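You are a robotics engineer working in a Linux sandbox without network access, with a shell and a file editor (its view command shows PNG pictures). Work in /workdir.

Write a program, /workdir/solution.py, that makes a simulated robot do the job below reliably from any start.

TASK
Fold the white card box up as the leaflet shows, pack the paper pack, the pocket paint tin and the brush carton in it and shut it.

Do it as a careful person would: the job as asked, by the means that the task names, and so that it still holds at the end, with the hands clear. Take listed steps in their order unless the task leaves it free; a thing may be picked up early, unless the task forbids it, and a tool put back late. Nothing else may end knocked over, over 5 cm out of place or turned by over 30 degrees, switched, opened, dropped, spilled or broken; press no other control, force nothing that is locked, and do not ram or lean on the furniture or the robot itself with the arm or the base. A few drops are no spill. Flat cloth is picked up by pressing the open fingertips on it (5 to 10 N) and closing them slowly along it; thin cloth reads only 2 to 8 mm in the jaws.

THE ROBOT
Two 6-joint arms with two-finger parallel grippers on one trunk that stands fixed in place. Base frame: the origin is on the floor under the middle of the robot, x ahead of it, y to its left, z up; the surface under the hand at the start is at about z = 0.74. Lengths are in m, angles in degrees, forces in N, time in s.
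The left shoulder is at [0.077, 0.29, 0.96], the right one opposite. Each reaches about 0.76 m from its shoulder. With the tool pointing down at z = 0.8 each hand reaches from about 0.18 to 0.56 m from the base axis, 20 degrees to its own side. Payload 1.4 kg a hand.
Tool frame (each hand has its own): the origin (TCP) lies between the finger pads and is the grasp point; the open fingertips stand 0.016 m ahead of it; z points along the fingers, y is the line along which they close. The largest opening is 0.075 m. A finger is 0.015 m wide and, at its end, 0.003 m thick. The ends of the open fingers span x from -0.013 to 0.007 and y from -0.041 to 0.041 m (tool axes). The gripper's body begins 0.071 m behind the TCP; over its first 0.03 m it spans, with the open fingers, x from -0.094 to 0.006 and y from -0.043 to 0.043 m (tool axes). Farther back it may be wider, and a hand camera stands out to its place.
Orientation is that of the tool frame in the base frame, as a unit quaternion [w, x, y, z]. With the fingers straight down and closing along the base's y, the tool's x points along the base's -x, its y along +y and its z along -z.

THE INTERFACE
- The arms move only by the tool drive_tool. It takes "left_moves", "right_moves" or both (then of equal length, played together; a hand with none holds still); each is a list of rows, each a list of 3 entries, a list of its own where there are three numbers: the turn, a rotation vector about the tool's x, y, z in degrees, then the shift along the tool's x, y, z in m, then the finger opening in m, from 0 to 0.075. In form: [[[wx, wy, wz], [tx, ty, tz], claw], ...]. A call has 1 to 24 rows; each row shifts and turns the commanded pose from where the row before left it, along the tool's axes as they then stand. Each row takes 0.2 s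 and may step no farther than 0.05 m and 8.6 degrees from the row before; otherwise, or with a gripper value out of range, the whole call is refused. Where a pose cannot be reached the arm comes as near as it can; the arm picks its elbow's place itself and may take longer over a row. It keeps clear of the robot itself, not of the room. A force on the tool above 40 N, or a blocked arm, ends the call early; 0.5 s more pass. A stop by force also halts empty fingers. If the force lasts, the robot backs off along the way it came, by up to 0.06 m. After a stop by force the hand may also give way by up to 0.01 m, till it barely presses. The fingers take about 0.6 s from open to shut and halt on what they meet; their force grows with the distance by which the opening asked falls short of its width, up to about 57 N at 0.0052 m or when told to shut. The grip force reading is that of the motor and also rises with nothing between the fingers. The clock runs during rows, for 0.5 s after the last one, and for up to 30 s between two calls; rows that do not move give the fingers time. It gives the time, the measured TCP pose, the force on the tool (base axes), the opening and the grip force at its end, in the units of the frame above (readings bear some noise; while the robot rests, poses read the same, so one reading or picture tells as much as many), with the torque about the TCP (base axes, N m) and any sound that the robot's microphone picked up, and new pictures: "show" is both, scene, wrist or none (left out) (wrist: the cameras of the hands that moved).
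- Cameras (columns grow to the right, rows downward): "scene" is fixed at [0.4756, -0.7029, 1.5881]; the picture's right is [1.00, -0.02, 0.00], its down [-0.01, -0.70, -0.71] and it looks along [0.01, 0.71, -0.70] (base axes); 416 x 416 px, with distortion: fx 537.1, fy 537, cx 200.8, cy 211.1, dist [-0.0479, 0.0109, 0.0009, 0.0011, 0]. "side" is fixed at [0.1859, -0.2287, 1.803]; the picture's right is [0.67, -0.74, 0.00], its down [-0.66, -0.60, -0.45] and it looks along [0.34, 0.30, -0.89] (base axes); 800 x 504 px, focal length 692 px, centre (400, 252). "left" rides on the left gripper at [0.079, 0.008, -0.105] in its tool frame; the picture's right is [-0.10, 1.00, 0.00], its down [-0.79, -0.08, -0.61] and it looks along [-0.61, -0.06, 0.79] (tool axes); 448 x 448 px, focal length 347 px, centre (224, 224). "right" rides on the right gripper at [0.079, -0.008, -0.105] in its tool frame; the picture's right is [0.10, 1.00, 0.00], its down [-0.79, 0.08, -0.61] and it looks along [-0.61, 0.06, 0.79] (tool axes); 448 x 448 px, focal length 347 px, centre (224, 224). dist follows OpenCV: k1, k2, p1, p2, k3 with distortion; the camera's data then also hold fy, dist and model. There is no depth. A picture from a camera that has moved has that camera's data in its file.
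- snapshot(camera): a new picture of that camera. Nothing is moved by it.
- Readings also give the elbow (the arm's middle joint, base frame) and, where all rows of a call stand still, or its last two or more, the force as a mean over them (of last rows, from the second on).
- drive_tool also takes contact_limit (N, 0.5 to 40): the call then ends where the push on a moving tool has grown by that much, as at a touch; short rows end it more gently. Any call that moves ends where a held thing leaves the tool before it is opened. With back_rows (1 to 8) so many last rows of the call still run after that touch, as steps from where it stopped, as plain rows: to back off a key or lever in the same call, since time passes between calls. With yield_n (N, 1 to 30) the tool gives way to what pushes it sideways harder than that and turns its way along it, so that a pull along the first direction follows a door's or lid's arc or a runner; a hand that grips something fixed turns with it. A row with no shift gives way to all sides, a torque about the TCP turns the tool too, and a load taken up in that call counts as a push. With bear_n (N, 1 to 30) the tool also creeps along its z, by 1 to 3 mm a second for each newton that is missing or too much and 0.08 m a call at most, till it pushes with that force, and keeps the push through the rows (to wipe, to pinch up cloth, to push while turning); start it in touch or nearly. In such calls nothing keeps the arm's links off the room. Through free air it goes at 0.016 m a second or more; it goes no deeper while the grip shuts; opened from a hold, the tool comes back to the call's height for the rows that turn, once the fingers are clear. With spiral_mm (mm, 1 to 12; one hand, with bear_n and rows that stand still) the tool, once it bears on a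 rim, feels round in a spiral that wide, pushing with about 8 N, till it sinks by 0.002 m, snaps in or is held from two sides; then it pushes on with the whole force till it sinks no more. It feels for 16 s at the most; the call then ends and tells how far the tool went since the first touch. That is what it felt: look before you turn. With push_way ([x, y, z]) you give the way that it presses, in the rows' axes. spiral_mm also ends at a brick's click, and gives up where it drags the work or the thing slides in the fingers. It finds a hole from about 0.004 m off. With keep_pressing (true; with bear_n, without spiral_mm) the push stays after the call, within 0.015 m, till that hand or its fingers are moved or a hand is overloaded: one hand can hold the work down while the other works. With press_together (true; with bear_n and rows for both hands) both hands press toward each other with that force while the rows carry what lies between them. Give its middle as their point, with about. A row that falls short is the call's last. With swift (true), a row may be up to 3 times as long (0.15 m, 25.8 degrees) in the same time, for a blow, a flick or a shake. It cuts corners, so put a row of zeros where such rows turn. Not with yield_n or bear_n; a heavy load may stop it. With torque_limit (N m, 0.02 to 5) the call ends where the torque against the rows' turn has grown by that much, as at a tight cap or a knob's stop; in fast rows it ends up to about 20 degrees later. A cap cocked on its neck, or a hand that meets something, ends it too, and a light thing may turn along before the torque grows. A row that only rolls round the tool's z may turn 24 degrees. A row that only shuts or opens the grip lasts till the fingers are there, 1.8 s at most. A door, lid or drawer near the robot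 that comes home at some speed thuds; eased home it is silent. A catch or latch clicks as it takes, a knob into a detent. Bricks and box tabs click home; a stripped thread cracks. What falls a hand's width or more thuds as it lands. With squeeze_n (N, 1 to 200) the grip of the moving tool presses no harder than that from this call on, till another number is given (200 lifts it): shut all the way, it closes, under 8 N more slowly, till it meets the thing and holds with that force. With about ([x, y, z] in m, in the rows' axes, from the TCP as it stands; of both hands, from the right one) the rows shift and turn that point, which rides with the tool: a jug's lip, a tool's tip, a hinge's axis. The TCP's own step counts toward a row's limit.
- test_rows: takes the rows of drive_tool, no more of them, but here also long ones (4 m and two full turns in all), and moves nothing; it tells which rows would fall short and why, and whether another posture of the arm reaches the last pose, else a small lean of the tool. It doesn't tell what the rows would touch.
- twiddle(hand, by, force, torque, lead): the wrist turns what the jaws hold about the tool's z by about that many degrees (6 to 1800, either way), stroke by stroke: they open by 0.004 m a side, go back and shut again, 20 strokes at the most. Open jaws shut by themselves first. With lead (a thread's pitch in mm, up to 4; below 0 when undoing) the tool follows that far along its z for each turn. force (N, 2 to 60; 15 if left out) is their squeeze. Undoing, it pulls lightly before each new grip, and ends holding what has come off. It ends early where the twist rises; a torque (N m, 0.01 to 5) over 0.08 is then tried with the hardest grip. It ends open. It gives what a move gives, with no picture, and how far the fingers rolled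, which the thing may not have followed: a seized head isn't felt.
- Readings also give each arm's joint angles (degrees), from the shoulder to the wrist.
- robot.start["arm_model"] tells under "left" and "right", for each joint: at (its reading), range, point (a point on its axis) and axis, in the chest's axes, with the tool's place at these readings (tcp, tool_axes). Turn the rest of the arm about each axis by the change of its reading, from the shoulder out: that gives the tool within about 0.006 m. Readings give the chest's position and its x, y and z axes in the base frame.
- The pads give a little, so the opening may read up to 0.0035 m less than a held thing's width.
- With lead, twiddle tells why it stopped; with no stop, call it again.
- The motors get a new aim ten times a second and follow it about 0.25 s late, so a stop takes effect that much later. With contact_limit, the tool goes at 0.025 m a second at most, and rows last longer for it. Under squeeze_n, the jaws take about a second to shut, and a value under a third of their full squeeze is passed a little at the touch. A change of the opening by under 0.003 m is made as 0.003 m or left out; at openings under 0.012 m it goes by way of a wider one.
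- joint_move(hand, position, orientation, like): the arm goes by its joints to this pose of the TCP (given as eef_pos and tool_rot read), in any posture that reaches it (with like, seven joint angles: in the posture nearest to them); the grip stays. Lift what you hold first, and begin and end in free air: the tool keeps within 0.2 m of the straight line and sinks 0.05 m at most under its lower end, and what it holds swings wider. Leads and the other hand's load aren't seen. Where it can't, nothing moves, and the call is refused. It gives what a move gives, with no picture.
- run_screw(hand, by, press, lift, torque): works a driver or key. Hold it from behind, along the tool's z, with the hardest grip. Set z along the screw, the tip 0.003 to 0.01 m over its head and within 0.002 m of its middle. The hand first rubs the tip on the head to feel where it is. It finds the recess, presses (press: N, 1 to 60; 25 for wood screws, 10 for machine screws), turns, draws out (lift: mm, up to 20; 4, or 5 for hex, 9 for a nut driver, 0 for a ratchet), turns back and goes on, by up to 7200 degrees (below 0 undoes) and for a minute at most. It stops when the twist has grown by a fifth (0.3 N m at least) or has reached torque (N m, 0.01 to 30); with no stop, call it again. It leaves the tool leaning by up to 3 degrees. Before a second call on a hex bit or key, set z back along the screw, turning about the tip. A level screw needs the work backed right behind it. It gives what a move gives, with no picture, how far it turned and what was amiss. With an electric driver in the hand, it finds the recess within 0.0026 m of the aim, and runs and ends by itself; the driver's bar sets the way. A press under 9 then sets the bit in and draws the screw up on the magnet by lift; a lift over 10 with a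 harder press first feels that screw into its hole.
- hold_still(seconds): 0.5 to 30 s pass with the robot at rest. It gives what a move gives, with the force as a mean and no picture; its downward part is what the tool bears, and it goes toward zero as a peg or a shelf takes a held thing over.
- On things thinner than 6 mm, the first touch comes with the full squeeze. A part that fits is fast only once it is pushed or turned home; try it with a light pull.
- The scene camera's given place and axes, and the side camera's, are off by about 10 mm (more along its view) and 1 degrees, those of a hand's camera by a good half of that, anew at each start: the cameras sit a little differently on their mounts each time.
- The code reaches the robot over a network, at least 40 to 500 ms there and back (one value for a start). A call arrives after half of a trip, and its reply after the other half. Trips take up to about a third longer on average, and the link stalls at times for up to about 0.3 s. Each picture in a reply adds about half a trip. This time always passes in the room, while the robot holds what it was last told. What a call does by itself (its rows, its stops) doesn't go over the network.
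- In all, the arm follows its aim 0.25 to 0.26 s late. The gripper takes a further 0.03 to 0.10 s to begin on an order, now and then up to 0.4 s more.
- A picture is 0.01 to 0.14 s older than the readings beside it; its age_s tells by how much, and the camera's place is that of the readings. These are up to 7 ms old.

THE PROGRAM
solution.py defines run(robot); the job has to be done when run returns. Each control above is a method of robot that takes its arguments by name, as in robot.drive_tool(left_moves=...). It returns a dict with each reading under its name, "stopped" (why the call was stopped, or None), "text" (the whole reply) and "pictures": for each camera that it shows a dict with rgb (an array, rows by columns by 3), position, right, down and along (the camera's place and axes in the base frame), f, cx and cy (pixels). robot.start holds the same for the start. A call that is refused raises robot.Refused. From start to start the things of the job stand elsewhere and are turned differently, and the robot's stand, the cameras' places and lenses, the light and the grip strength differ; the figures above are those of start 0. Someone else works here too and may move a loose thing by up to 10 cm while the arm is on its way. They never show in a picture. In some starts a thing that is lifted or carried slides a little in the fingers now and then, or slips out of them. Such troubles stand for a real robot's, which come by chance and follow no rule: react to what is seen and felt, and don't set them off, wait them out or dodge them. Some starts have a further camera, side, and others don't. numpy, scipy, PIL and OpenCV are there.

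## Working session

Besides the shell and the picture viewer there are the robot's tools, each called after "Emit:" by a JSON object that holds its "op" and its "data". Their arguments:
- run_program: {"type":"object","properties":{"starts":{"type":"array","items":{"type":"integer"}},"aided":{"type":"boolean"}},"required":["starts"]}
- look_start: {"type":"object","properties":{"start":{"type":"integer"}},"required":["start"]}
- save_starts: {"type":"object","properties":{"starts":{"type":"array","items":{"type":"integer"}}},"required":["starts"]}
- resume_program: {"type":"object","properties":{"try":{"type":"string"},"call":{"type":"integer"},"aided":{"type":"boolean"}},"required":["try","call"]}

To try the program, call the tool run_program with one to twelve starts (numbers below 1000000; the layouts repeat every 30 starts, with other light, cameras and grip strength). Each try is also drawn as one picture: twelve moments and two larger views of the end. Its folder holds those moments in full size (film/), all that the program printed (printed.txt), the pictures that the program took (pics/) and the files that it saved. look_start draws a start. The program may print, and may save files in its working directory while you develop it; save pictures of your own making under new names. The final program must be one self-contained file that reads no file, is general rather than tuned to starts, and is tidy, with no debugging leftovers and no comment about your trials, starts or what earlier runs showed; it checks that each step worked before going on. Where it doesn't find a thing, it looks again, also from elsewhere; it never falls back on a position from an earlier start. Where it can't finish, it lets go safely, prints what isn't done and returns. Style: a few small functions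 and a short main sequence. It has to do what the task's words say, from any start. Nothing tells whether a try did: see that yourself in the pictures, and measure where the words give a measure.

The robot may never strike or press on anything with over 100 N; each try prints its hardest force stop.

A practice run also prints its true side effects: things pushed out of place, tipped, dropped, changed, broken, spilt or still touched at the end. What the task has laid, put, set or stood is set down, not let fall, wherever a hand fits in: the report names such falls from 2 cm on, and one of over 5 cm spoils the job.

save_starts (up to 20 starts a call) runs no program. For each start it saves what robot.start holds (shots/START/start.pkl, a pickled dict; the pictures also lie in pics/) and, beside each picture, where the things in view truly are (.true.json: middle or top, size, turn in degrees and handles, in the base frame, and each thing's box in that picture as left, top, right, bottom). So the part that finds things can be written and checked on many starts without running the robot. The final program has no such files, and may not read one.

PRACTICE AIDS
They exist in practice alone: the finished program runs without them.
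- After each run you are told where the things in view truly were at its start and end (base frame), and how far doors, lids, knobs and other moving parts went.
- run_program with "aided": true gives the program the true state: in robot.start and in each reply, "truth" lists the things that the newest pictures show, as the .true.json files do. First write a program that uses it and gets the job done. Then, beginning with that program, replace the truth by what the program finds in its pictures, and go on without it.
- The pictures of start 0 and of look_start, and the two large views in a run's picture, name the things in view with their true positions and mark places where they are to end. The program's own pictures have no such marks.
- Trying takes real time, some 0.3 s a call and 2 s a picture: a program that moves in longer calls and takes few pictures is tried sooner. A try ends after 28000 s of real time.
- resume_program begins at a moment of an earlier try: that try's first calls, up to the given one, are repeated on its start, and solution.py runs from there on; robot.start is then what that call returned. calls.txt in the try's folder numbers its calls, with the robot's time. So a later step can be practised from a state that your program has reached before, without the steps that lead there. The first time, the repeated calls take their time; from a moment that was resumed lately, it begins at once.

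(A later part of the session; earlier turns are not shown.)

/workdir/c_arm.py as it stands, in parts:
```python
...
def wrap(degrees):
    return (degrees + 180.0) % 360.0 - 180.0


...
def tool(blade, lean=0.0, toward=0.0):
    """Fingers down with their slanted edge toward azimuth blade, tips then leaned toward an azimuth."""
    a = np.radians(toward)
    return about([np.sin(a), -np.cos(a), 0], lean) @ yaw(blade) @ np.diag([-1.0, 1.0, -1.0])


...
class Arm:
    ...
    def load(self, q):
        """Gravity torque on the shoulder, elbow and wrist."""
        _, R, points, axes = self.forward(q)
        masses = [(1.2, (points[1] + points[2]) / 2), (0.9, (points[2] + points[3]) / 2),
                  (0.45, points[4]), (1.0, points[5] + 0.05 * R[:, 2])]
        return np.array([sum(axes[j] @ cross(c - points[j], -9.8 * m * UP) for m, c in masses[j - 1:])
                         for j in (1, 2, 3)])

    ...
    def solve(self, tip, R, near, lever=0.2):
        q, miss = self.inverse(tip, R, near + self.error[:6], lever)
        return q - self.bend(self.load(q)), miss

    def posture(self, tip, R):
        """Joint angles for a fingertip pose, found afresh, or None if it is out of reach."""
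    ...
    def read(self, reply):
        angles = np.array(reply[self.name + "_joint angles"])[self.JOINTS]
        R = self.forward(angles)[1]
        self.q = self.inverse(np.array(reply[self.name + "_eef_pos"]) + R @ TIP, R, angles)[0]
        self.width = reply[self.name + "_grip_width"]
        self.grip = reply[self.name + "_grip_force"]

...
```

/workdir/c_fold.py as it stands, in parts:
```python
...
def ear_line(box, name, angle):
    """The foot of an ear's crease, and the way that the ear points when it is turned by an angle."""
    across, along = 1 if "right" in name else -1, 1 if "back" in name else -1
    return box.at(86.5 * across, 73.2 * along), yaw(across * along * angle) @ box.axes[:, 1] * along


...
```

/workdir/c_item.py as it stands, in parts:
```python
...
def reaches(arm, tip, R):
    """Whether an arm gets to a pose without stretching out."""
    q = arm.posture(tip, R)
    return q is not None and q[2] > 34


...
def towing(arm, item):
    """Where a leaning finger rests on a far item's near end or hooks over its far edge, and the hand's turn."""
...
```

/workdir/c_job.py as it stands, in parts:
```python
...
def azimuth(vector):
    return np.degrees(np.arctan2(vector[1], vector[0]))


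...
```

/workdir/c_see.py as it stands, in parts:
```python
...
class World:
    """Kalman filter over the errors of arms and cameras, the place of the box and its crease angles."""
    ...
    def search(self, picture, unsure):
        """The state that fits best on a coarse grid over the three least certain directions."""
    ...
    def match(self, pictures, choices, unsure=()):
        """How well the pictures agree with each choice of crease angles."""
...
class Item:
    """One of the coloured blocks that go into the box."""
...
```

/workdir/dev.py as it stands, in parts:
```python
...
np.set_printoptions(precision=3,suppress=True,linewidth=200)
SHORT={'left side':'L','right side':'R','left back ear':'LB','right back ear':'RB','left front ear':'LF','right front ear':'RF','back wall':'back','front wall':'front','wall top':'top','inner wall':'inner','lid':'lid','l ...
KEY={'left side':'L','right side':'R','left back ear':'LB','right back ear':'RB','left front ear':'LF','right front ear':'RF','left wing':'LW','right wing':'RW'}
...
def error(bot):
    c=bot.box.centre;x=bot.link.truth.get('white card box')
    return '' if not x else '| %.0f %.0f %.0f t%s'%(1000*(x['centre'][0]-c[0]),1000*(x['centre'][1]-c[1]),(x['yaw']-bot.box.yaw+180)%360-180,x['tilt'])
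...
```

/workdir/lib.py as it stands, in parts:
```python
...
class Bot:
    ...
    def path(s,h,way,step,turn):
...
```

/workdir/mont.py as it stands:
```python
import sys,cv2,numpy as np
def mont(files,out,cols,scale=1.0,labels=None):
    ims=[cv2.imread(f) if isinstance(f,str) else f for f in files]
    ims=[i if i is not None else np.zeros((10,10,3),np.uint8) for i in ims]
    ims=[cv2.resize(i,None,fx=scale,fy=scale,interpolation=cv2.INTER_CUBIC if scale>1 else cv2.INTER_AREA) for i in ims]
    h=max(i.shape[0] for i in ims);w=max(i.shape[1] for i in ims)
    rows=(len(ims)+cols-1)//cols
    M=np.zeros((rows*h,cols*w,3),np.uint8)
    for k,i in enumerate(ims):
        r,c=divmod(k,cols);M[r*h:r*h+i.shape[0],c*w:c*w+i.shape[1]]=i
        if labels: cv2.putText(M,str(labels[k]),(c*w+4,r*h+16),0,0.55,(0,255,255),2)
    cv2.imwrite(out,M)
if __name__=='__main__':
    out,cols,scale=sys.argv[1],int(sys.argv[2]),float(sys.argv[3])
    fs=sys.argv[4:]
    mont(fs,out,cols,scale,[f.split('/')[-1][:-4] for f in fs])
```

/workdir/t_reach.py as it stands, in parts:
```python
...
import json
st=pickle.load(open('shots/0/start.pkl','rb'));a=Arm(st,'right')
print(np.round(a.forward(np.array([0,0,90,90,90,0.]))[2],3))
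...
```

```bash
cd /workdir && sed -n '/right front ear/,$p' runs/130_start267/log.txt | cut -c1-170 | head -70; cat c_fold.py
```

```text
== fold the right front ear t=372 real=303 saved at 188
Trouble: the left hand cannot get there
198 see at 409 202 2  
Trouble: the left hand cannot get there
206 see at 409 202 2  
Trouble: the left hand cannot get there
Not done: fold the right front ear, fold the left front ear, crease the inner wall, roll in the front wall, fold the wings and flap, pack the paper pack, pack the paint t
from c_job import *

# ---------------------------------------------------------------- folding

# Panels that are raised from the table: width, places along the crease (mm) and tilts at which the hand clears the rest.
TILTS = (0, 12, -12, 24, -24, 36)
FLAT = {"left side": (49.7, (30, 50, 0, -30), TILTS), "right side": (49.7, (30, 50, 0, -30), TILTS),
        "left wing": (40.7, (15,), TILTS), "right wing": (40.7, (15,), TILTS),
        "flap": (41.4, (-25,), (0, 12, 24)), "inner": (50.1, (-18,), (13, 24))}


class Crease:
    """A panel whose crease lies on the table, seen in a cut across the crease."""

    def __init__(self, box, name, along=0.0, blade=1, tilt=0.0):
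        k = NAMES.index(name)
        self.name, self.hold = name, (along, blade, tilt)
        self.creases = ("top", "inner") if name == "inner" else (name,)
        self.axis = box.hinges[k]
        self.out = cross(UP, self.axis)
        way = box.axes[:, 1] if abs(self.axis @ box.axes[:, 1]) > 0.5 else box.axes[:, 0]
        self.origin = np.mean([box.pivots[NAMES.index(n)] for n in self.creases], axis=0) + along / 1000 * way
        self.width, self.angle = FLAT[name][0], sum(box[n] for n in self.creases)
        self.upright = tool(azimuth(blade * self.axis), tilt, azimuth(blade * self.axis))

    def point(self, out, up):
        """A point out from the crease and up from the table, in mm."""
        return np.r_[self.origin[:2], TABLE] + (out * self.out + up * UP) / 1000

    def arc(self, angle, radius, behind=0.0):
        """A point on the panel folded to an angle, or behind it."""
        return self.origin + about(self.axis, angle) @ (radius * self.out - behind * UP) / 1000

    def expect(self, bot, angle, spread):
        bot.world.expect(self.name, angle - sum(bot.box[name] for name in self.creases[:-1]), spread)

    def hand(self, lean):
        """Jaws across the crease, turned about it the way that the panel folds."""
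        return about(self.axis, lean) @ self.upright

    def straddle(self, inner, outer, depth=0.0):
        """Tip, turn and opening that put the inner fingertip on one point, and the outer pad on another."""
        span = outer - inner
        lean = np.degrees(np.arctan2(span[2], span @ self.out) - np.arcsin(depth / np.linalg.norm(span)))
        opening = np.sqrt(span @ span - depth ** 2)
        return inner + about(self.axis, lean) @ self.out * opening / 2, self.hand(lean), opening


def reach_crease(bot, arm, name):
    """A place along the crease and a turn of the hand at which it can do all its work there."""
    for most, tilt, along, blade in itertools.product((35, 28, 21), FLAT[name][2], FLAT[name][1], (1, -1)):
        poses = [(5, 20, most), (-15, 25, most), (28, 0, -3), (15, 80, 0), (-45, 80, 0), (10, 15, 18), (-35, 5, 10)]
        crease = Crease(bot.box, name, along, blade, tilt)
        if all(arm.posture(crease.point(out, up), crease.hand(lean)) is not None for out, up, lean in poses):
            return crease
    raise Failed(f"the {name} is out of reach")


def sprung(peak):
    """The angle that a crease keeps after it was bent to a peak."""
    return max(0.68 * (peak - 18), 0.0)


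def bear_down(bot, arm, tip, R, push, aside=0.0):
    """Lower the open jaws onto the card and press."""
    low = tip + 0.012 * UP
    bot.follow({arm: [(np.r_[(tip + aside)[:2], arm.goal[0][2]], R, OPEN), (low + aside,)]}, step=0.02)
    bot.follow({arm: [(low - 0.004 * UP,), (tip - 0.001 * UP,), (tip - 0.002 * UP, R, OPEN, push)]}, step=0.006, swing=4)


def lift_off(bot, arm, crease):
    tip = arm.goal[0]
    bot.retreat(arm, [(None, None, OPEN, arm.push / 2), (None, None, OPEN, FREE), (tip + 0.01 * UP,), (tip + 0.015 * UP,),
                      (crease.point(12, 75), crease.hand(0))])


def prise(bot, arm, crease):
    """Lift a panel by its edge, with the inner fingertip holding the card down."""
    start = crease.angle if crease.angle > 4 else 0
    edge = crease.arc(start, crease.width, 1.4)
    depth = edge[2] - TABLE
    inner = edge + (CARD - depth) * UP - (OPEN - 0.007) * crease.out
    tip, R, _ = crease.straddle(inner, edge + 0.007 * crease.out, depth)
    bear_down(bot, arm, tip, R, wrench(-19 * UP, 0.5 * (inner - tip)))
    tip, R, span = crease.straddle(inner, edge, depth)
    bot.follow({arm: [(tip - 0.002 * UP, R, span - 0.015)] * 3}, squeeze_n=12)
    dev.note = '%.0f/%.0f gf%.0f z%.0f' % (1000 * arm.width, 1000 * span, arm.grip, 1000 * (arm.pose[0][2] - TABLE))
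    crease.expect(bot, crease.angle + 3, 6)
    if arm.width > span - 0.011:
        inner = edge + (CARD - depth) * UP - arm.width * crease.out
        steps = []
        for share in np.linspace(1, 6, 6) / 6:
            angle = start + 46 * share
            edge = crease.arc(angle, crease.width, 1.4)
            tip, R, span = crease.straddle(inner, edge, depth)
            raising = about(crease.axis, angle) @ UP * 4 * min((angle - start) / 15, 1)
            steps.append((tip - 0.002 * UP, R, span - 0.015,
                          wrench(-27 * UP - 4.5 * share * crease.out, inner - tip) + wrench(raising, edge - tip)))
        bot.play({arm: arm.track(steps, 0.05, 16)})
        if arm.grip > 2:
            R = arm.pose[1]
            height = 0.004 + arm.width * abs(R[2, 1]) + depth * abs(R[2, 2])
            crease.expect(bot, max(sprung(np.degrees(np.arcsin(min(1000 * height / crease.width, 1)))), start), 3)
    dev.prised(bot, arm, crease)
    lift_off(bot, arm, crease)


def pinch(bot, arm, crease):
    """Close the jaws on a raised panel while they lift it; gives how far from the crease they hold it, or None."""
    R = crease.hand(0)
    floor = 0.028 if "side" in crease.name and bot.box["front"] > 80 else 0.004      # stay above what is packed
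    depth = min(crease.arc(crease.angle, crease.width, 1.4)[2] - TABLE - floor, 0.03)

    def pose(angle, gap=None):
        slant = np.radians(angle)
        gap = depth / np.tan(slant) + CARD / np.sin(slant) if gap is None else gap
        return crease.arc(angle, crease.width, 1.4) - depth * UP - crease.out * gap / 2, R, max(gap - 0.003, 0)

    tip = pose(crease.angle, OPEN - 0.026)[0]
    bot.follow({arm: [(np.r_[tip[:2], arm.goal[0][2]], R, OPEN), (tip,)]}, step=0.015)
    angles = np.degrees(np.arctan2(1, np.linspace(1 / np.tan(np.radians(crease.angle)), 0, 9)))
    bot.follow({arm: [pose(angle) for angle in angles]}, step=0.012)
    bot.follow({arm: [(None, None, 0.0)] * 4})
    dev.status(bot, 'pinched %.0f gf%.0f' % (1000 * depth, arm.grip), [arm])
    return crease.width - 1000 * depth if arm.width > 0.001 else None


def farthest(arm, crease, radius):
    """How far the hand can turn a pinched panel."""
    most = 115
    while most < 130 and arm.posture(crease.arc(most + 5, radius), crease.hand(most - 80)) is not None:
        most += 5
    return most


def bend(bot, arm, crease, radius, most):
    """Turn a pinched panel past upright and back."""
    path = [(crease.arc(angle, radius), crease.hand(angle - 90), 0.0) for angle in np.linspace(90, most, 8)]
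    bot.follow({arm: [(*pose, np.r_[-2 * UP, 0.3 * crease.axis]) for pose in path[1:]]}, swing=8)
    bot.link.hold_still(seconds=1.5)
    dev.status(bot, 'bent %d' % most, [arm])
    bot.follow({arm: [(*pose, FREE) for pose in path[-2::-1]]}, swing=8)
    crease.expect(bot, sprung(most), 8)


def crush(bot, arm, crease, most):
    """Push a standing panel over with the outer finger, while the inner fingertip holds the card down."""
    radius = 0.6 * crease.width
    depth = (crease.width - radius) / 1000
    inner = crease.point(-crease.width - 3, 2.8)
    steps = []
    for angle in np.linspace(crease.angle, most, 12):
        contact, beyond = (crease.width, depth) if angle < 122 else (radius, 0.0)
        tip, R, span = crease.straddle(inner, crease.arc(angle, contact, 1.4), beyond)
        outer = 2 * tip - inner
        load = np.interp(angle, [crease.angle, 100, 150], [0, 5, 11]) * (about(crease.axis, angle) @ UP)
        steps.append((tip, R, span - 0.001, wrench(-25 * UP - load, inner - tip) + wrench(load, outer - tip)))
    tip, R, _ = crease.straddle(inner, inner + OPEN * about(crease.axis, 6) @ crease.out)
    bear_down(bot, arm, tip, R, wrench(-19 * UP, inner - tip), 0.016 * crease.out)
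    bot.play({arm: arm.track(steps, 0.05, 12)})
    bot.link.hold_still(seconds=1.5)
    dev.status(bot, 'crushed %.0f gf%.0f' % (dev.leaned(bot, arm, crease), arm.grip), [arm])
    bot.play({arm: arm.track([(*step[:3], step[3] * share) for step, share in zip(steps[::-2], (1, 1, 0.8, 0.6, 0.4))], 0.05, 12)})
    crease.expect(bot, sprung(most - 5), 8)
    lift_off(bot, arm, crease)


def let_go(bot, arm):
    tip = arm.goal[0]
    bot.follow({arm: [(tip, None, 0.03, FREE)] * 2 + [(tip, None, OPEN), (np.r_[tip[:2], TABLE + 0.085],)]})


def find_crease(bot, arm, name):
    """Hover over a panel and measure it."""
    crease = reach_crease(bot, arm, name)
    bot.travel(arm, crease.point(12 if crease.angle < 60 else -45, 80), crease.hand(0), OPEN, 0.08)
    bot.survey(arm, (name,))
    return Crease(bot.box, name, *crease.hold)


def take_panel(bot, arm, name):
    """Raise a panel until the jaws hold it upright; gives its crease and the radius held."""
    for _ in range(8):
        crease = find_crease(bot, arm, name)
        if crease.angle < 23:
            prise(bot, arm, crease)
        elif radius := pinch(bot, arm, crease):
            crease.expect(bot, max(sprung(90), crease.angle), 8)
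            return crease, radius
        else:
            crease.expect(bot, crease.angle, 12)
            let_go(bot, arm)
    raise Failed(f"the {name} does not come up")


def fold_panel(bot, arm, name, wanted, peak):
    """Fold a panel so far past upright that it keeps the wanted angle when it springs back."""
    crushed = 0
    for _ in range(12):
        crease = find_crease(bot, arm, name)
        if crease.angle > wanted - 2 * crushed:
            return
        if crease.angle < 23:
            prise(bot, arm, crease)
        elif crease.angle > 62:
            crush(bot, arm, crease, peak + 3 * crushed)
            crushed += 1
        else:
            if radius := pinch(bot, arm, crease):
                bend(bot, arm, crease, radius, min(peak, farthest(arm, crease, radius)))
            else:
                crease.expect(bot, crease.angle, 12)
            let_go(bot, arm)
    raise Failed(f"the {name} does not stay up")


def carry(bot, arm, place):
    """Slide the box that the hand holds toward another place, as far as the hand can turn."""
    world, (tip, R), centre = bot.world, arm.goal, bot.box.centre
    start = world.state[world.PLACE].copy()
    change = np.r_[place[:2] - start[:2], wrap(place[2] - start[2])]
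    path, done = [(tip, R)], np.zeros(3)
    for step in np.linspace(0, change, 3 + int(abs(change[2]) / 8))[1:]:
        pose = centre + np.r_[step[:2], 0] / 1000 + yaw(step[2]) @ (tip - centre), yaw(step[2]) @ R
        if arm.posture(*pose) is None:
            break
        path, done = path + [pose], step
    bot.follow({arm: path}, step=0.012, swing=4)
    dev.status(bot, 'carried', [arm])
    world.reset(world.PLACE, start + done, [6, 6, 2])


def set_box(bot, place, within=(13, 14, 3.5)):
    """Bring the box to a place (x, y in mm, yaw) by one of its sides, unless it is there."""
    for _ in range(6):
        miss = bot.world.state[World.PLACE] - place
        if np.all(np.abs([*miss[:2], wrap(miss[2])]) < within):
            return
        side, outward = ("left side", -1) if bot.box.at(-136, 30)[0] > 0.245 else ("right side", 1)
        bot.park(bot.right)
        take_panel(bot, bot.left, side)
        if abs(wrap(miss[2])) > 70:                      # crosswise, the blank needs more room in front of the robot
            carry(bot, bot.left, [455, bot.box.centre[1] * 1000, bot.box.yaw])
            carry(bot, bot.left, [455, bot.box.centre[1] * 1000, 50 * np.sign(wrap(miss[2]))])
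        if abs(wrap(bot.box.yaw - place[2])) <= 70:      # the side shoves the box when it springs back
            carry(bot, bot.left, np.add(place, [0.45 * outward * (85 - bot.box[side]), 0, 0]))
        let_go(bot, bot.left)
        bot.survey(bot.left, (side,))
    raise Failed("the box does not stay in place")


def ear_line(box, name, angle):
    """The foot of an ear's crease, and the way that the ear points when it is turned by an angle."""
    across, along = 1 if "right" in name else -1, 1 if "back" in name else -1
    return box.at(86.5 * across, 73.2 * along), yaw(across * along * angle) @ box.axes[:, 1] * along


def turn_ear(bot, arm, name, most):
    """Pinch an ear and turn it into the box."""
    def pose(angle, height=0.027):
        foot, way = ear_line(bot.box, name, angle)
        return foot + 0.042 * way + height * UP, tool(azimuth(way if "left" in name else -way))

    bot.move(arm, *pose(bot.box[name]), step=0.02)
    bot.move(arm, opening=0.0)
    dev.status(bot, 'ear', [arm])
    if arm.width > 0.001:
        bot.follow({arm: [pose(angle) for angle in np.linspace(bot.box[name], most, 20)] + [()] * 12}, swing=8)
        dev.status(bot, 'turned', bot.arms)
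        bot.follow({arm: [pose(angle) for angle in np.linspace(most, sprung(most), 9)]}, swing=8)
        bot.world.expect(name, sprung(most) - 4, 6)
    bot.follow({arm: [(None, None, 0.04)] * 3 + [(arm.goal[0] + 0.05 * UP,)]})


def squeeze_ear(bot, arm, name, most):
    """Squeeze an ear toward its side wall, with the jaws round the outside of their corner."""
    def pose(angle, height=0.022, slack=0.0):
        half = np.radians(90 - angle / 2)
        foot, way = ear_line(bot.box, name, 90 + angle / 2)
        tip = foot + (0.036 * np.cos(half) - 0.005 - slack / 2) * way + 0.6 * slack * bot.box.axes[:, 0] + height * UP
        return tip, tool(azimuth(-way)), 0.072 * np.sin(half) + CARD + slack, wrench(2 * np.sin(half) * way * (slack == 0))

    start, rest = bot.box[name], sprung(most) - 4
    bot.follow({arm: [pose(start, 0.075, 0.018), pose(start, 0.022, 0.018)]}, step=0.02, swing=8)
    bot.follow({arm: [pose(angle) for angle in np.linspace(start, most, 12)] + [()] * 15}, swing=8)
    dev.status(bot, 'squeezed', bot.arms)
    bot.follow({arm: [pose(angle, 0.022, 0.004) for angle in np.linspace(most, rest, 7)]
                + [pose(rest, 0.022, 0.018), pose(rest, 0.075, 0.018)]}, swing=8)
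    bot.world.expect(name, rest, 6)


def fold_ear(bot, name, wanted):
    """Fold an ear in while the right hand holds the card down; on the far side the fingers do not fit behind it."""
    left, right = bot.arms
    far = "right" in name
    for again in range(3):
        foot, way = ear_line(bot.box, name, bot.box[name])
        bot.travel(left, foot + 0.042 * way + 0.075 * UP, tool(azimuth(-way if far else way)), 0.06, 0.075)
        axes, most = bot.box.axes, wanted + 69 + 4 * again
        x, y = (-30 if far else 40, -105) if "back" in name else (-42 if far else 58, -164)
        bot.pin(right, bot.box.at(x, y, 2.8), axes @ tool(0, 45, 62), -21 * UP, 0.055 * axes[:, 1])
        bot.survey(left)
        if bot.box[name] < 60 or not far:
            turn_ear(bot, left, name, 130 if far else most)
        if bot.box[name] > 60 and far:
            squeeze_ear(bot, left, name, most)
        bot.unpin(right, 0.065 * axes[:, 1])
        bot.park(right)
        bot.survey(left, (name,))
        if bot.box[name] > wanted - 4 - 2 * again:
            return
    raise Failed(f"the {name} does not stay folded")


def fold_inner(bot):
    """Crease the inner wall, and set the box in place by it."""
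    arm = bot.left
    for _ in range(3):
        crease, radius = take_panel(bot, arm, "inner")
        carry(bot, arm, bot.place)
        crease = Crease(bot.box, "inner", *crease.hold)
        bend(bot, arm, crease, radius, farthest(arm, crease, radius))
        let_go(bot, arm)
        if find_crease(bot, arm, "inner").angle > 58:
            return
    raise Failed("the inner wall does not stay creased")
```

View /workdir/runs/130_start267/film.png

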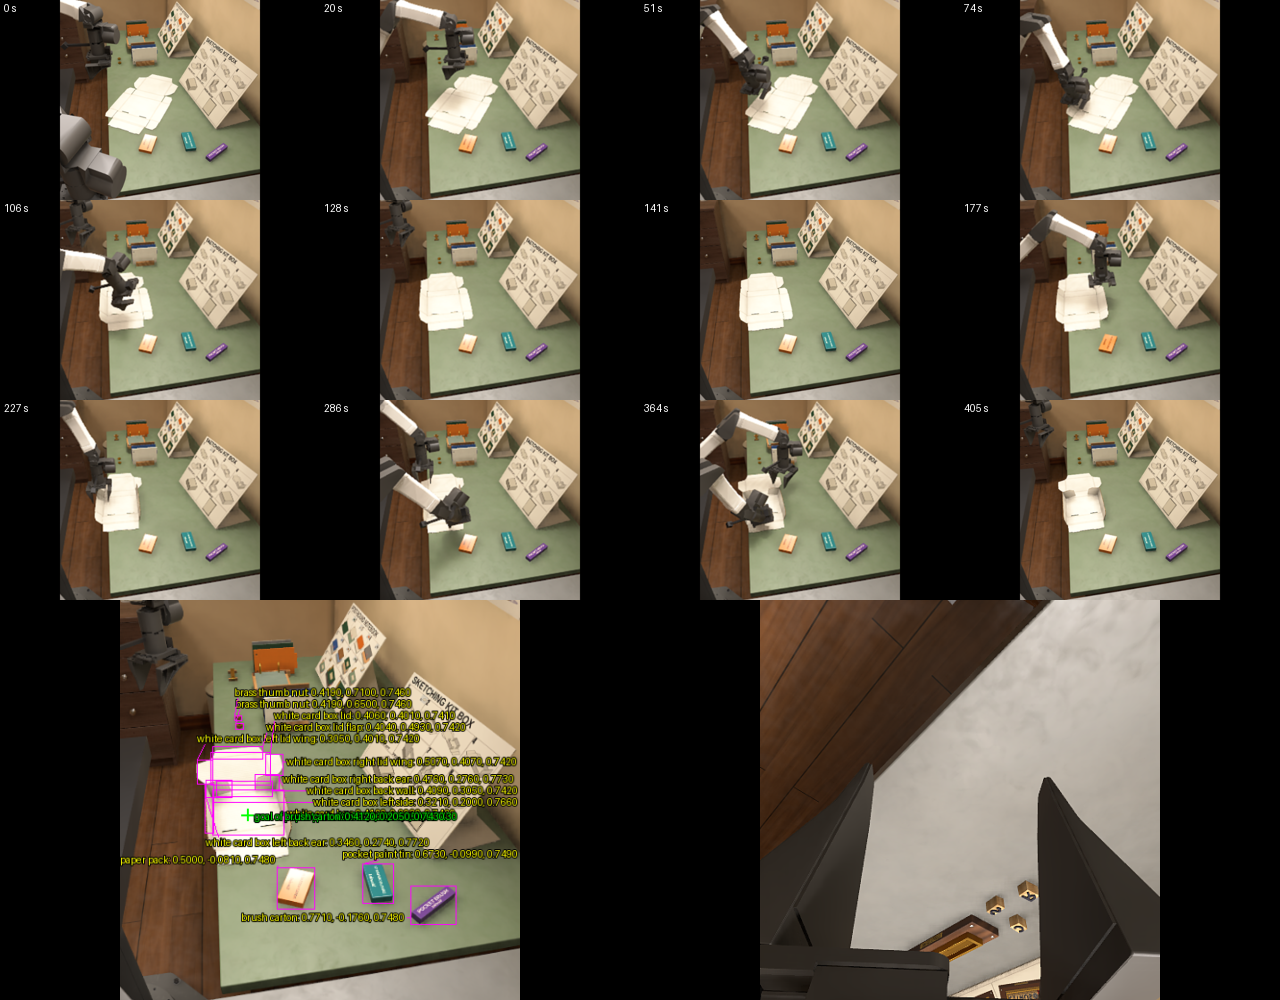

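```bash
cd /workdir && cat > /tmp/r267.py <<'E'
import sys,pickle
sys.path.insert(0,'/workdir')
from c_lid import *
A,extra,I,truth,x,P=pickle.load(open('runs/130_start267/state_188.pkl','rb'))
a=Arm.__new__(Arm);a.__dict__.update(A[0])
print(a.error[:12])
box=Box(x[World.PLACE],np.zeros(len(NAMES)));print(x[World.PLACE])
foot,way=ear_line(box,'right front ear',0)
tip,R=foot+.042*way+.075*UP,tool(azimuth(-way))
print(a.solve(tip,R,a.posture(tip,tool(70))))
E
python3 /tmp/r267.py; sed -n '/pack the brush/,$p' runs/130_start269/log.txt | cut -c1-170 | head -60; cat c_item.py
```

```text
[ 0.446 -0.999  0.412 -0.299  0.159 -3.872  0.039  0.046  0.072  0.086 -0.056  0.009]
[409.388 202.581   1.924]
(array([ 20.006,  50.393,  66.462,  62.941,  89.892, 116.27 ]), np.float64(1.646544605513446e-07))
== pack the brush carton t=917 real=937 saved at 521
524 brush carton found 640 -70 99 score 1.27 
526 brush carton found 642 -72 99 score 1.36 
528 on item r(246,-266,-6)F(1,1,-6)g0  
529 towed r(91,-265,-2)F(-0,1,-2)g0  
533 brush carton NOT FOUND 474 -75 99 score 0.18 
543 brush carton found 688 -92 99 score 1.21 
545 brush carton found 680 -98 99 score 1.24 
547 brush carton found 678 -100 102 score 1.25 
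549 on item r(291,-289,9)F(2,1,-8)g0  
550 towed r(103,-303,-3)F(-4,0,-3)g0  
554 brush carton NOT FOUND 486 -114 102 score 0.18 
564 brush carton found 690 -92 99 score 1.24 
566 brush carton found 680 -96 99 score 1.24 
568 brush carton found 680 -100 99 score 1.27 
570 on item r(293,-288,10)F(1,1,-7)g0  
571 towed r(103,-304,-3)F(-4,-0,-3)g0  
575 brush carton NOT FOUND 486 -114 99 score 0.19 
585 brush carton found 682 -92 99 score 1.26 
587 brush carton found 674 -98 99 score 1.23 
589 brush carton found 682 -100 99 score 1.32 
591 on item r(296,-288,9)F(-0,0,-6)g0  
592 towed r(103,-300,-3)F(-5,-1,-1)g0  
596 brush carton found 522 -106 99 score 1.07 
598 brush carton found 526 -108 96 score 1.02 
   floor -1.7
601 picked gf13 r(126,-299,5)F(-0,-0,3)g16  
603 set down r(-7,-175,6)F(1,1,-6)g16  
608 brush carton found 402 13 0 score 1.26 
   floor 1.2
611 picked gf8 l(-5,-185,8)F(1,0,3)g17  
614 see at 406 194 -1  
615 slid 0 l(50,-0,76)F(1,1,-3)g17  
617 set down l(48,1,10)F(1,1,-5)g17  
621 brush carton found 456 189 90 score 1.04 
== shut the box t=1121 real=1049 saved at 621
626 see at 406 194 -1  
628 clamp r(-60,-72,22)F(-0,0,-10)g9  
629 carried r(-57,-113,22)F(0,-2,-6)g9  
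632 see at 396 159 -1 [0.6 0.7] 
633 pinched l(81,231,22)F(0,0,-5)g2  
634 lifted l(85,156,140)F(-1,-1,0)g2  
641 corner l(17,36,178)F(-1,2,-2)g43  
647 notch l(18,54,58)F(-0,1,0)g60 r(10,-119,118)F(0,1,-1)g0  
saved at 647
   lid 150.5 1.7299173
650 push l(16,53,55)F(-1,1,1)g60 r(8,-74,96)F(1,4,-2)g0  
651 push l(15,52,54)F(-1,1,2)g60 r(7,-69,83)F(1,3,-1)g0  
652 push l(15,52,54)F(-1,1,1)g60 r(6,-61,75)F(1,4,-0)g0  
653 push l(15,52,54)F(-1,1,1)g60 r(6,-58,74)F(1,4,-0)g0  
654 down l(14,49,49)F(-0,-1,-10)g57 r(3,-67,55)F(-1,2,3)g0  
656 pressed l(14,52,44)F(-1,3,-8)g57 r(11,-118,97)F(-3,-6,5)g0  
   showing 0.06899056
   scores -30.0 [-128. -124. -109.  -93.  -90.]
   scores 106.0 [ 79.  94. 134. 159. 161.]
664 see back 93/nan lid 88/nan at 403 158 -0  
== press the front edge home t=1222 real=1183 saved at 664
667 home r(-8,-63,46)F(0,0,-22)g0  
   showing 0.0077030812
   scores 88.0 [104. 112. 155. 191. 207.]
from c_roll import *

# ---------------------------------------------------------------- the things to pack

GRASP, HOVER = 0.005, 0.078              # heights of the fingertips when they take a thing, and when they look at it


def above(point, height):
    return np.r_[point[:2], TABLE + height]


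def before(item, R):
    """Where the fingertips hover to point at an item."""
    return above(item.centre - HOVER * R[:, 2], HOVER)


def reaches(arm, tip, R):
    """Whether an arm gets to a pose without stretching out."""
    q = arm.posture(tip, R)
    return q is not None and q[2] > 34


def grasp(arm, item, leans):
    """Turn and lean at which a hand reaches an item with its jaws across it, or None."""
    ahead = azimuth(item.centre - arm.points[0])
    blade = ahead + wrap(2 * (item.yaw - ahead)) / 2
    for lean in (-12,) if item.centre[0] < 0.29 else leans:
        R = tool(blade, lean, blade)
        if all(reaches(arm, tip, R) for tip in (above(item.centre, 0), before(item, R))):
            return R, lean
    return None


def towing(arm, item):
    """Where a leaning finger rests on a far item's near end or hooks over its far edge, and the hand's turn."""
    axes = yaw(item.yaw)
    along, across, _ = axes.T @ unit((item.centre - arm.points[0]) * [1, 1, 0])
    point = above(item.centre + axes @ [-0.025 * along ** 3, 0.019 * across, 0], item.size[2])
    ahead = azimuth(point - arm.points[0])
    turns = [tool(ahead - 90, lean, ahead) for lean in range(24, 68, 7)]
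    return point, next((R for R in turns if reaches(arm, point + 0.02 * R[:, 2], R)), turns[-1])


def sightings(bot, item):
    """Look for an item from ever more places, pausing whenever there is a place to try."""
    if item.centre is not None:
        yield
    for picture in itertools.chain(bot.overview(), bot.lookouts(("right", "left"))):
        if item.find(picture):
            yield


def hover(bot, item, arms):
    """Bring the first hand that reaches an item over it; gives the hand and its grasp, or None for towing."""
    holds = [(arm, grasp(arm, item, (0, 15, 30) if arm is bot.right else (0,))) for arm in arms]
    arm, hold = next((pair for pair in holds if pair[1]), holds[-1])
    bot.park(bot.left if arm is bot.right else bot.right)
    if hold:
        bot.travel(arm, before(item, hold[0]), hold[0], OPEN, HOVER)
    else:
        point, R = towing(arm, item)
        bot.travel(arm, point - 0.09 * R[:, 2], R, OPEN, HOVER)
    return arm, hold


def find_item(bot, item, arms):
    """Hover right over an item, seeing it clearly; gives the hand and its grasp."""
    for _ in sightings(bot, item):
        with contextlib.suppress(Failed):
            for _ in range(4):
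                (arm, hold), centre, angle = hover(bot, item, arms), item.centre, item.yaw
                clear = item.find(bot.picture(arm.name), centre - 0.19, centre + 0.19)
                dev.item(bot, item, clear)
                turned = wrap(2 * (item.yaw - angle)) / 2
                if np.linalg.norm(item.centre - centre) < 0.009 and abs(turned) < 5:
                    if clear > 0.95:
                        return arm, hold and (yaw(turned) @ hold[0], hold[1])
                    break
    item.centre = None
    raise Failed(f"the {item.name} is not to be seen")


def room(bot, item, points):
    """How far some points are from the box, the other items and the gap between the tables."""
    others = [other.outline() for other in bot.items if other is not item and other.centre is not None]
    taken = np.concatenate([bot.box.surface()[::3], bot.gap, *others])
    return np.linalg.norm(np.array(points)[:, None, :2] - taken[:, :2], axis=2).min()


def tow(bot, arm, item):
    """Draw an item nearer with the shut fingers."""
    point, R = towing(arm, item)
    out = (item.centre - arm.points[0]) * [1, 1, 0]
    length = np.clip(np.linalg.norm(out) - 0.47, 0.05, 0.2)
    ways = [length * yaw(angle)[:, 0] for angle in (180, 165, 195, 150, 210, 135, 225, 245, 265)]
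    ways = [way for way in ways if (item.centre + way)[0] > 0.38 and np.linalg.norm(out + way) < np.linalg.norm(out) - 0.3 * length]
    way = max(ways or [-length * unit(out)],
              key=lambda way: min(room(bot, item, np.linspace(item.centre + 0.4 * way, item.centre + way, 6)), 0.06))
    bot.follow({arm: [(point - 0.09 * R[:, 2], R, 0.0)] * 3 + [(point - 0.015 * R[:, 2],)]}, step=0.02)
    bot.follow({arm: [(point,), (point, R, None, wrench(-6 * UP))]}, step=0.006)
    dev.status(bot, 'on item', [arm])
    point, down = (point, 8) if arm.pose[0][2] > TABLE + 0.007 else (above(point, 0.007), 1)
    bot.follow({arm: [(tip, R, None, wrench(2 * unit(way) - down * UP)) for tip in (point, point + way)]}, step=0.012)
    dev.status(bot, 'towed', [arm])
    item.centre = item.centre + (arm.pose[0] - point) * [1, 1, 0]
    bot.retreat(arm, [(None, None, None, FREE), (above(arm.goal[0], 0.035),), (above(arm.goal[0] - 0.04 * R[:, 2], HOVER),)])


def pick(bot, arm, item, R):
    """Take an item gently across its width; False if the jaws do not hold it."""
    opening = min(item.size[1] + 0.022, OPEN)
    bot.follow({arm: [(before(item, R), R, opening), (above(item.centre, GRASP),), (above(item.centre, -0.002),)]}, step=0.015)
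    floor = arm.pose[0][2] - TABLE
    dev.say('floor', round(1000 * floor, 1))
    if floor < 0.01:
        bot.move(arm, above(item.centre, floor + GRASP + 0.002))
        for _ in range(3):
            bot.follow({arm: [(None, None, 0.0)] * 7}, squeeze_n=10)
            if arm.grip > 4:
                break
    elif floor < 0.028:                      # a finger rests on a neighbour, which it can shove away
        aside = min(0.02 * R[:, 1], -0.02 * R[:, 1], key=lambda way: room(bot, item, [item.centre + 2 * way]))
        bot.move(arm, arm.goal[0] + aside, push=wrench(3 * unit(aside)), step=0.005)
    dev.status(bot, 'picked gf%.0f' % arm.grip, [arm])
    if -0.011 < arm.width - item.size[1] < 0.004:
        return True
    bot.retreat(arm, [(None, None, opening)] * 4 + [(before(item, R),)])
    return False


def set_down(bot, arm, item, tip, R):
    """Carry the held item low over the table, set it down and let go."""
    height = max(arm.goal[0][2] - TABLE, 0.036)
    if bot.follow({arm: [(above(arm.goal[0], height),), (above(tip, height), R)]}, step=0.02, holding=True):
        bot.move(arm, tip, step=0.01, holding=True)
    dev.status(bot, 'set down', [arm])
    release(bot, arm, item)


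def release(bot, arm, item):
    tip, R = arm.pose
    item.centre, item.yaw = above(tip, item.size[2] / 2), azimuth(R[:, 0])
    bot.follow({arm: [(None, None, item.size[1] + 0.007)] * 5})
    bot.retreat(arm, [(above(arm.goal[0], 0.025),)] * int(tip[2] < TABLE + 0.02) + [(before(item, R),)])


def stow(bot, arm, item):
    """Set the held item into its place in the box, or back where it was if the box is not there."""
    def slot(height):
        return bot.box.at(*item.slot[:2], 1000 * height), bot.box.axes @ tool(item.slot[2])

    start = arm.goal
    try:
        if not bot.follow({arm: [(above(start[0], HOVER),), slot(HOVER)]}, step=0.02, holding=True):
            return release(bot, arm, item)
        bot.survey(arm)
        slid = item.slide(bot.picture(arm.name), arm.pose[0], arm.pose[1][:, 0])
        dev.status(bot, 'slid %.0f' % (1000 * slid), [arm])
        slid -= np.clip(slid, -0.005, 0.005)
        tip, R = slot(GRASP + CARD - 0.001)
        set_down(bot, arm, item, tip - slid * R[:, 0], R)
    except Failed:
        set_down(bot, arm, item, *start)
        raise


def shift(bot, item, arms, spots, done):
    """Move an item until it is where it is wanted: the right hand to a free spot, the left hand into the box."""
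    for _ in range(10):
        arm, hold = find_item(bot, item, arms)
        if done():
            return
        if not hold:
            tow(bot, arm, item)
        elif not pick(bot, arm, item, hold[0]):
            continue
        elif arm is bot.left:
            stow(bot, arm, item)
        else:
            spot = max(spots, key=lambda spot: min(room(bot, item, [spot]), 0.075))
            set_down(bot, arm, item, above(spot, GRASP - 0.001), tool(spot[2], hold[1], spot[2]))
    raise Failed(f"the {item.name} does not get to its place")


def make_room(bot):
    """Take the items off the part of the table where the box is to be folded."""
    def clear(item):
        return item.outline()[:, 1].max() < bot.place[1] / 1000 - 0.225 or item.outline()[:, 0].min() > 0.59

    spots = [(x, y, 0) for y in np.linspace(-0.1, -0.34, 7) for x in (0.5, 0.45, 0.4)]
    for item in bot.items:
        if item.centre is None:
            next(sightings(bot, item), None)
    for item in sorted(bot.items, key=lambda item: 0 if item.centre is None else item.centre[0]):
        if item.centre is None or not clear(item):
            shift(bot, item, [bot.right], spots, lambda: clear(item))
    bot.park(bot.right)


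def pack(bot, item):
    """Bring an item in front of the box with the right hand, and into it with the left."""
    def inside():
        corners = np.array([bot.box.local(corner) for corner in item.outline()])
        return np.all(np.abs(corners[:, :2] - [0, 5]) < [81, 71])

    shift(bot, item, bot.arms, [(0.4, 0.02, 0), (0.39, -0.01, 0), (0.44, 0.03, 0)], inside)
```

```bash
cd /workdir && grep -n "" runs/130_start269/calls.txt | sed -n '524,535p' | cut -c1-140; F=$(ls runs/130_start269/pics/*_right.png | awk -F/ '{split($NF,a,"_"); if (a[1]>=570 && a[1]<=680) print}'); echo $F | sed 's#runs/130_start269/pics/##g'
```

```text
524:524 925.6 s snapshot
525:525 927.1 s drive_tool
526:526 927.2 s snapshot
527:527 930.0 s drive_tool
528:528 931.4 s drive_tool
529:529 935.2 s drive_tool
530:530 937.0 s drive_tool
531:531 942.5 s drive_tool
532:532 943.5 s drive_tool
533:533 943.5 s snapshot
534:534 945.3 s drive_tool
535:535 946.7 s drive_tool
577_right.png 579_right.png 586_right.png 596_right.png 598_right.png 600_right.png 607_right.png 617_right.png 619_right.png 621_right.png 628_right.png 638_right.png 640_right.png 642_right.png 649_right.png 651_right.png 679_right.png
```

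```bash
cd /workdir/runs/130_start269/pics && python3 ../../../mont.py /tmp/a.png 4 0.8 579_right.png 586_right.png 596_right.png 600_right.png 607_right.png 621_right.png 649_right.png 679_right.png; cat ../../../c_see.py | sed -n '/^class Item/,$p'
```

```text
class Item:
    """One of the coloured blocks that go into the box."""

    def __init__(self, name, size, hues, slot):
        self.name, self.size, self.hues, self.slot = name, np.array(size) / 1000, hues, slot
        self.centre, self.yaw = None, 0.0

    def outline(self):
        """The corners of its footprint, and the points between them."""
        return self.centre + np.array(list(itertools.product((-0.5, 0, 0.5), (-0.5, 0.5), (0,)))) * self.size @ yaw(self.yaw).T

    def evidence(self, view, seen):
        """Where a view has the item's colour, where it has another one rather than glare, and how its edges run."""
        hue, saturation, value = cv2.split(cv2.cvtColor(np.exp(view), cv2.COLOR_RGB2HSV))
        first, last, pale = self.hues
        last = last + 21 * ((value > 252) & (saturation > pale + 0.12))     # overexposure shifts a strong colour's hue
        value /= np.percentile(value[seen], 60)
        own = (hue > first) & (hue < last) & (saturation > pale) & (value > 2 * pale)
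        other = ~own & ((saturation > pale + 0.05) | (value < 1.0))
        x, y = [cv2.Sobel(cv2.GaussianBlur(view, (0, 0), 0.9), -1, *order) / 8 for order in ((0, 1), (1, 0))]
        size = np.maximum((x * x + y * y).sum(2), 0.01)
        layers = np.dstack([own, other, (x * x - y * y).sum(2) / size, (2 * x * y).sum(2) / size])
        return (layers * cv2.erode(seen.astype(np.uint8), None)[..., None]).astype(np.float32)

    def patterns(self, angle, cell):
        """Weights for the evidence: over the item's top, and for all that speaks for it lying there."""
        steps = np.arange(-34, 35) * cell
        beyond = np.abs(np.dstack(np.meshgrid(steps, steps, indexing="ij")) @ yaw(angle)[:2, :2]) - self.size[:2] / 2
        inside, ring, edge = [weights / weights.sum() for weights in (
            beyond.max(2) < 0, np.abs(beyond.max(2) - 0.008) < 0.004, np.maximum(1 - np.abs(beyond.max(2)) / cell, 0))]
        edge = (edge * (1 - 2 * beyond.argmax(2)))[..., None] * sideways(2 * angle)
        return np.float32(inside), np.float32(np.dstack([-0.7 * ring, -inside, edge]))

    def slide(self, picture, tip, along):
        """How far the held item's middle is from the fingertips along the jaws; 0 if its ends are not seen."""
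        grid, view, seen = picture.from_above(tip - 0.1, tip + 0.1, tip[2] + self.size[2] - 0.006, 0.002)
        x, y = (grid - tip) @ along, (grid - tip) @ cross(UP, along)
        own = x[(cv2.medianBlur(self.evidence(view, seen)[..., 0], 3) > 0) & (np.abs(y) < self.size[1] / 2)]
        self.ends = (own.min(), own.max()) if len(own) else (0, 0)  # dev
        return (own.min() + own.max()) / 2 if len(own) and abs(np.ptp(own) - self.size[0]) < 0.015 else 0.0

    def find(self, picture, low=(0.14, -0.45), high=(0.88, 0.55)):
        """Look for the item between two corners; gives how clearly it is seen, or 0."""
        cell, best = 0.002, (0,)
        grid, view, seen = picture.from_above(low, high, TABLE + self.size[2], cell)
        evidence = self.evidence(view, seen) if seen.any() else None
        for angle in range(0, 180, 3) if seen.any() else ():
            inside, pattern = self.patterns(angle, cell)
            score = np.sqrt(np.abs(cv2.matchTemplate(evidence[..., 0], inside, cv2.TM_CCORR)))
            score += cv2.matchTemplate(evidence, pattern, cv2.TM_CCORR)
            i, j = np.unravel_index(score.argmax(), score.shape)
            best = max(best, (score[i, j], angle, *grid[i + 34, j + 34] - self.size[2] / 2 * UP))
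        self.score = best[0]  # dev
        if best[0] < 0.75:
            return 0.0
        self.yaw, self.centre = best[1], np.array(best[2:])
        return best[0]
```

View /tmp/a.png

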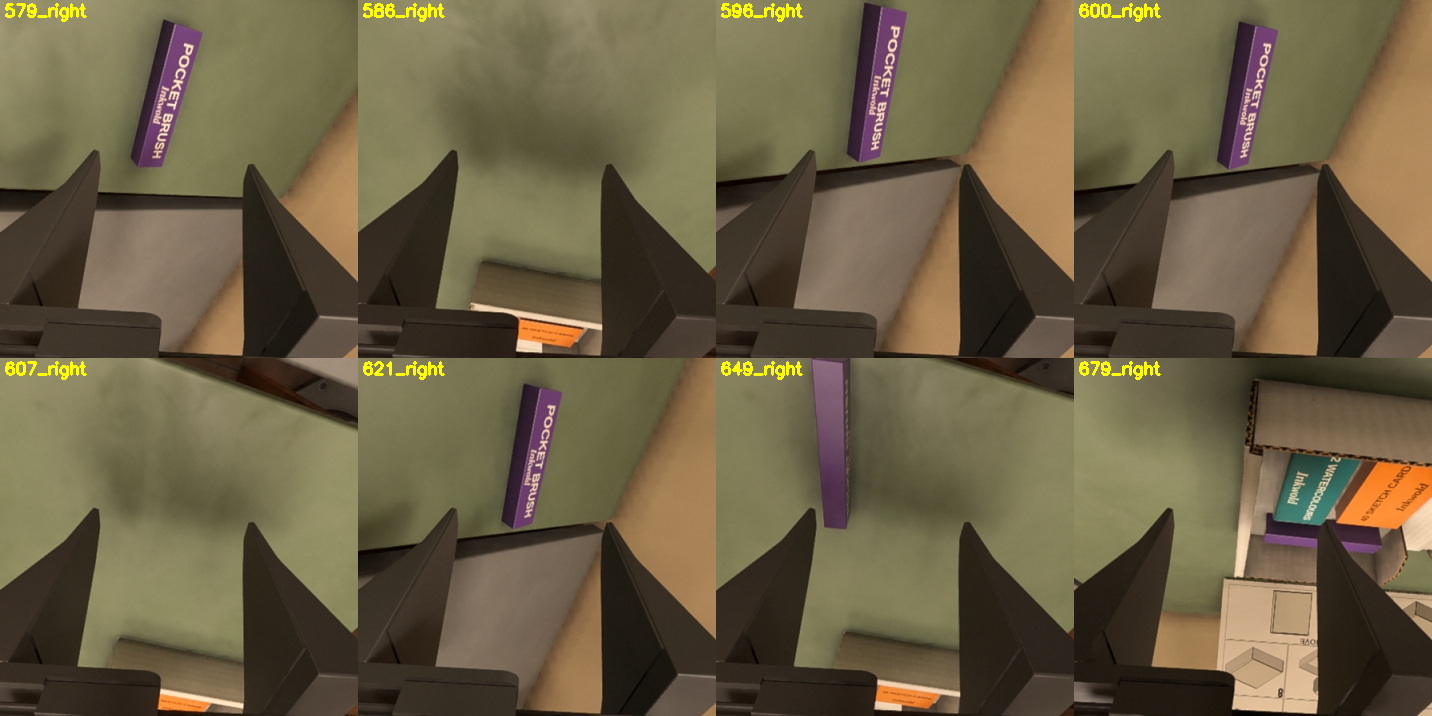

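```bash
cd /workdir && cat > /tmp/tows.py <<'E'
import sys,pickle,glob,re
sys.path.insert(0,'/workdir')
from c_lid import *
st=pickle.load(open('shots/0/start.pkl','rb'));a=Arm(st,'right')
rows=[]
for f in sorted(glob.glob('runs/1[0-3][0-9]_start*/log.txt')):
    L=open(f).read().split('\n');last=None;on=None
    for l in L:
        m=re.match(r'\d+ (paper pack|paint tin|brush carton) (found|NOT FOUND) (\S+) (\S+) (\S+)',l)
        if m and m[2]=='found':
            cur=(m[1],*map(float,m.groups()[2:]))
            if on is not None and cur[0]==last[0]:
                it=Item(last[0],{'paper pack':(88,55,16),'paint tin':(95,45,18),'brush carton':(110,24,17)}[last[0]],0,0);it.centre=np.array([last[1],last[2],748])/1000;it.yaw=last[3]
                out=(it.centre-a.points[0])[:2];R=towing(a,it)[1]
                rows.append((last[0][:5],abs(round(wrap(2*(it.yaw-azimuth(out)))/2)),round(1000*np.linalg.norm(out)),round(np.degrees(np.arccos(-R[2,2]))),'z',on,'moved',round(last[1]-cur[1]),f[5:-8].replace('_start','/')))
                on=None
            last=cur
        m=re.search(r'on item r\(\S+,\S+,(\S+?)\)F',l)
        if m: on=int(re.search(r'r\(-?\d+,-?\d+,(-?\d+)\)',l)[1])
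for r in sorted(rows): print(*r)
for L in (0,15,25,30,35,38,41):
    print(L,max(d for d in range(400,800,5) if reaches(a,a.points[0]*[1,1,0]+[d/1000,0,TABLE],tool(0,L,0))),max(d for d in range(400,800,5) if a.posture(a.points[0]*[1,1,0]+[d/1000,0,TABLE],tool(0,L,0)) is not None))
print(a.points[0])
E
python3 /tmp/tows.py
```

```text
brush 4 630 24 z 8 moved 90 109/22
brush 11 677 38 z -4 moved -41 111/2
brush 12 645 31 z 14 moved 174 114/60
brush 13 735 59 z 12 moved 84 111/2
brush 19 716 52 z 16 moved 183 100/27
brush 21 665 38 z 12 moved 178 111/2
brush 21 675 38 z 11 moved 187 112/54
brush 21 677 38 z 11 moved 190 130/264
brush 22 683 38 z 14 moved 184 115/54
brush 59 644 38 z 13 moved 126 114/73
brush 59 644 38 z 14 moved 154 119/223
brush 60 647 38 z 13 moved 161 115/73
brush 61 598 24 z 10 moved 36 114/69
brush 61 600 24 z 10 moved 125 115/69
brush 66 576 24 z 10 moved 9 100/7
brush 66 577 24 z 10 moved 91 119/217
brush 67 576 24 z 10 moved 97 117/217
brush 74 581 24 z 17 moved 24 114/89
brush 76 528 24 z 19 moved 19 114/85
brush 76 551 24 z 13 moved 20 114/85
brush 76 552 24 z 13 moved 4 114/85
brush 76 561 24 z 16 moved 61 115/85
brush 76 563 24 z 11 moved 30 114/89
brush 76 567 24 z 17 moved 24 100/7
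brush 78 547 24 z 11 moved 21 100/7
brush 78 551 24 z 15 moved 65 130/265
brush 78 625 31 z -6 moved -46 130/269
brush 78 625 31 z 10 moved 44 114/89
brush 78 629 31 z 12 moved 107 115/89
brush 81 652 38 z 10 moved -2 130/269
brush 81 653 45 z 9 moved 160 130/269
brush 82 527 24 z -5 moved -73 112/53
brush 82 530 24 z 11 moved 38 115/53
brush 84 650 38 z 9 moved -12 130/269
brush 87 587 24 z 9 moved 88 112/53
brush 88 573 24 z 9 moved 98 119/218
brush 88 573 24 z 9 moved 105 117/218
brush 88 573 24 z 15 moved 78 114/68
brush 88 573 24 z 15 moved 79 115/68
brush 89 598 24 z 10 moved 110 119/230
paint 71 640 38 z 1 moved 81 100/27
paper 41 666 38 z 13 moved 162 119/227
paper 41 668 38 z 13 moved 165 114/77
paper 48 668 45 z 10 moved 187 109/104
paper 70 592 24 z 12 moved 99 119/229
paper 70 593 24 z 12 moved 109 112/49
paper 75 613 31 z 15 moved 128 119/226
paper 78 612 31 z 14 moved 139 112/46
paper 81 549 24 z 14 moved 71 119/225
paper 81 550 24 z 13 moved 70 130/255
paper 81 550 24 z 13 moved 82 112/45
0 480 485
15 545 550
25 590 595
30 615 620
35 635 640
38 645 655
41 660 665
[ 0.06  -0.3    0.919]
```

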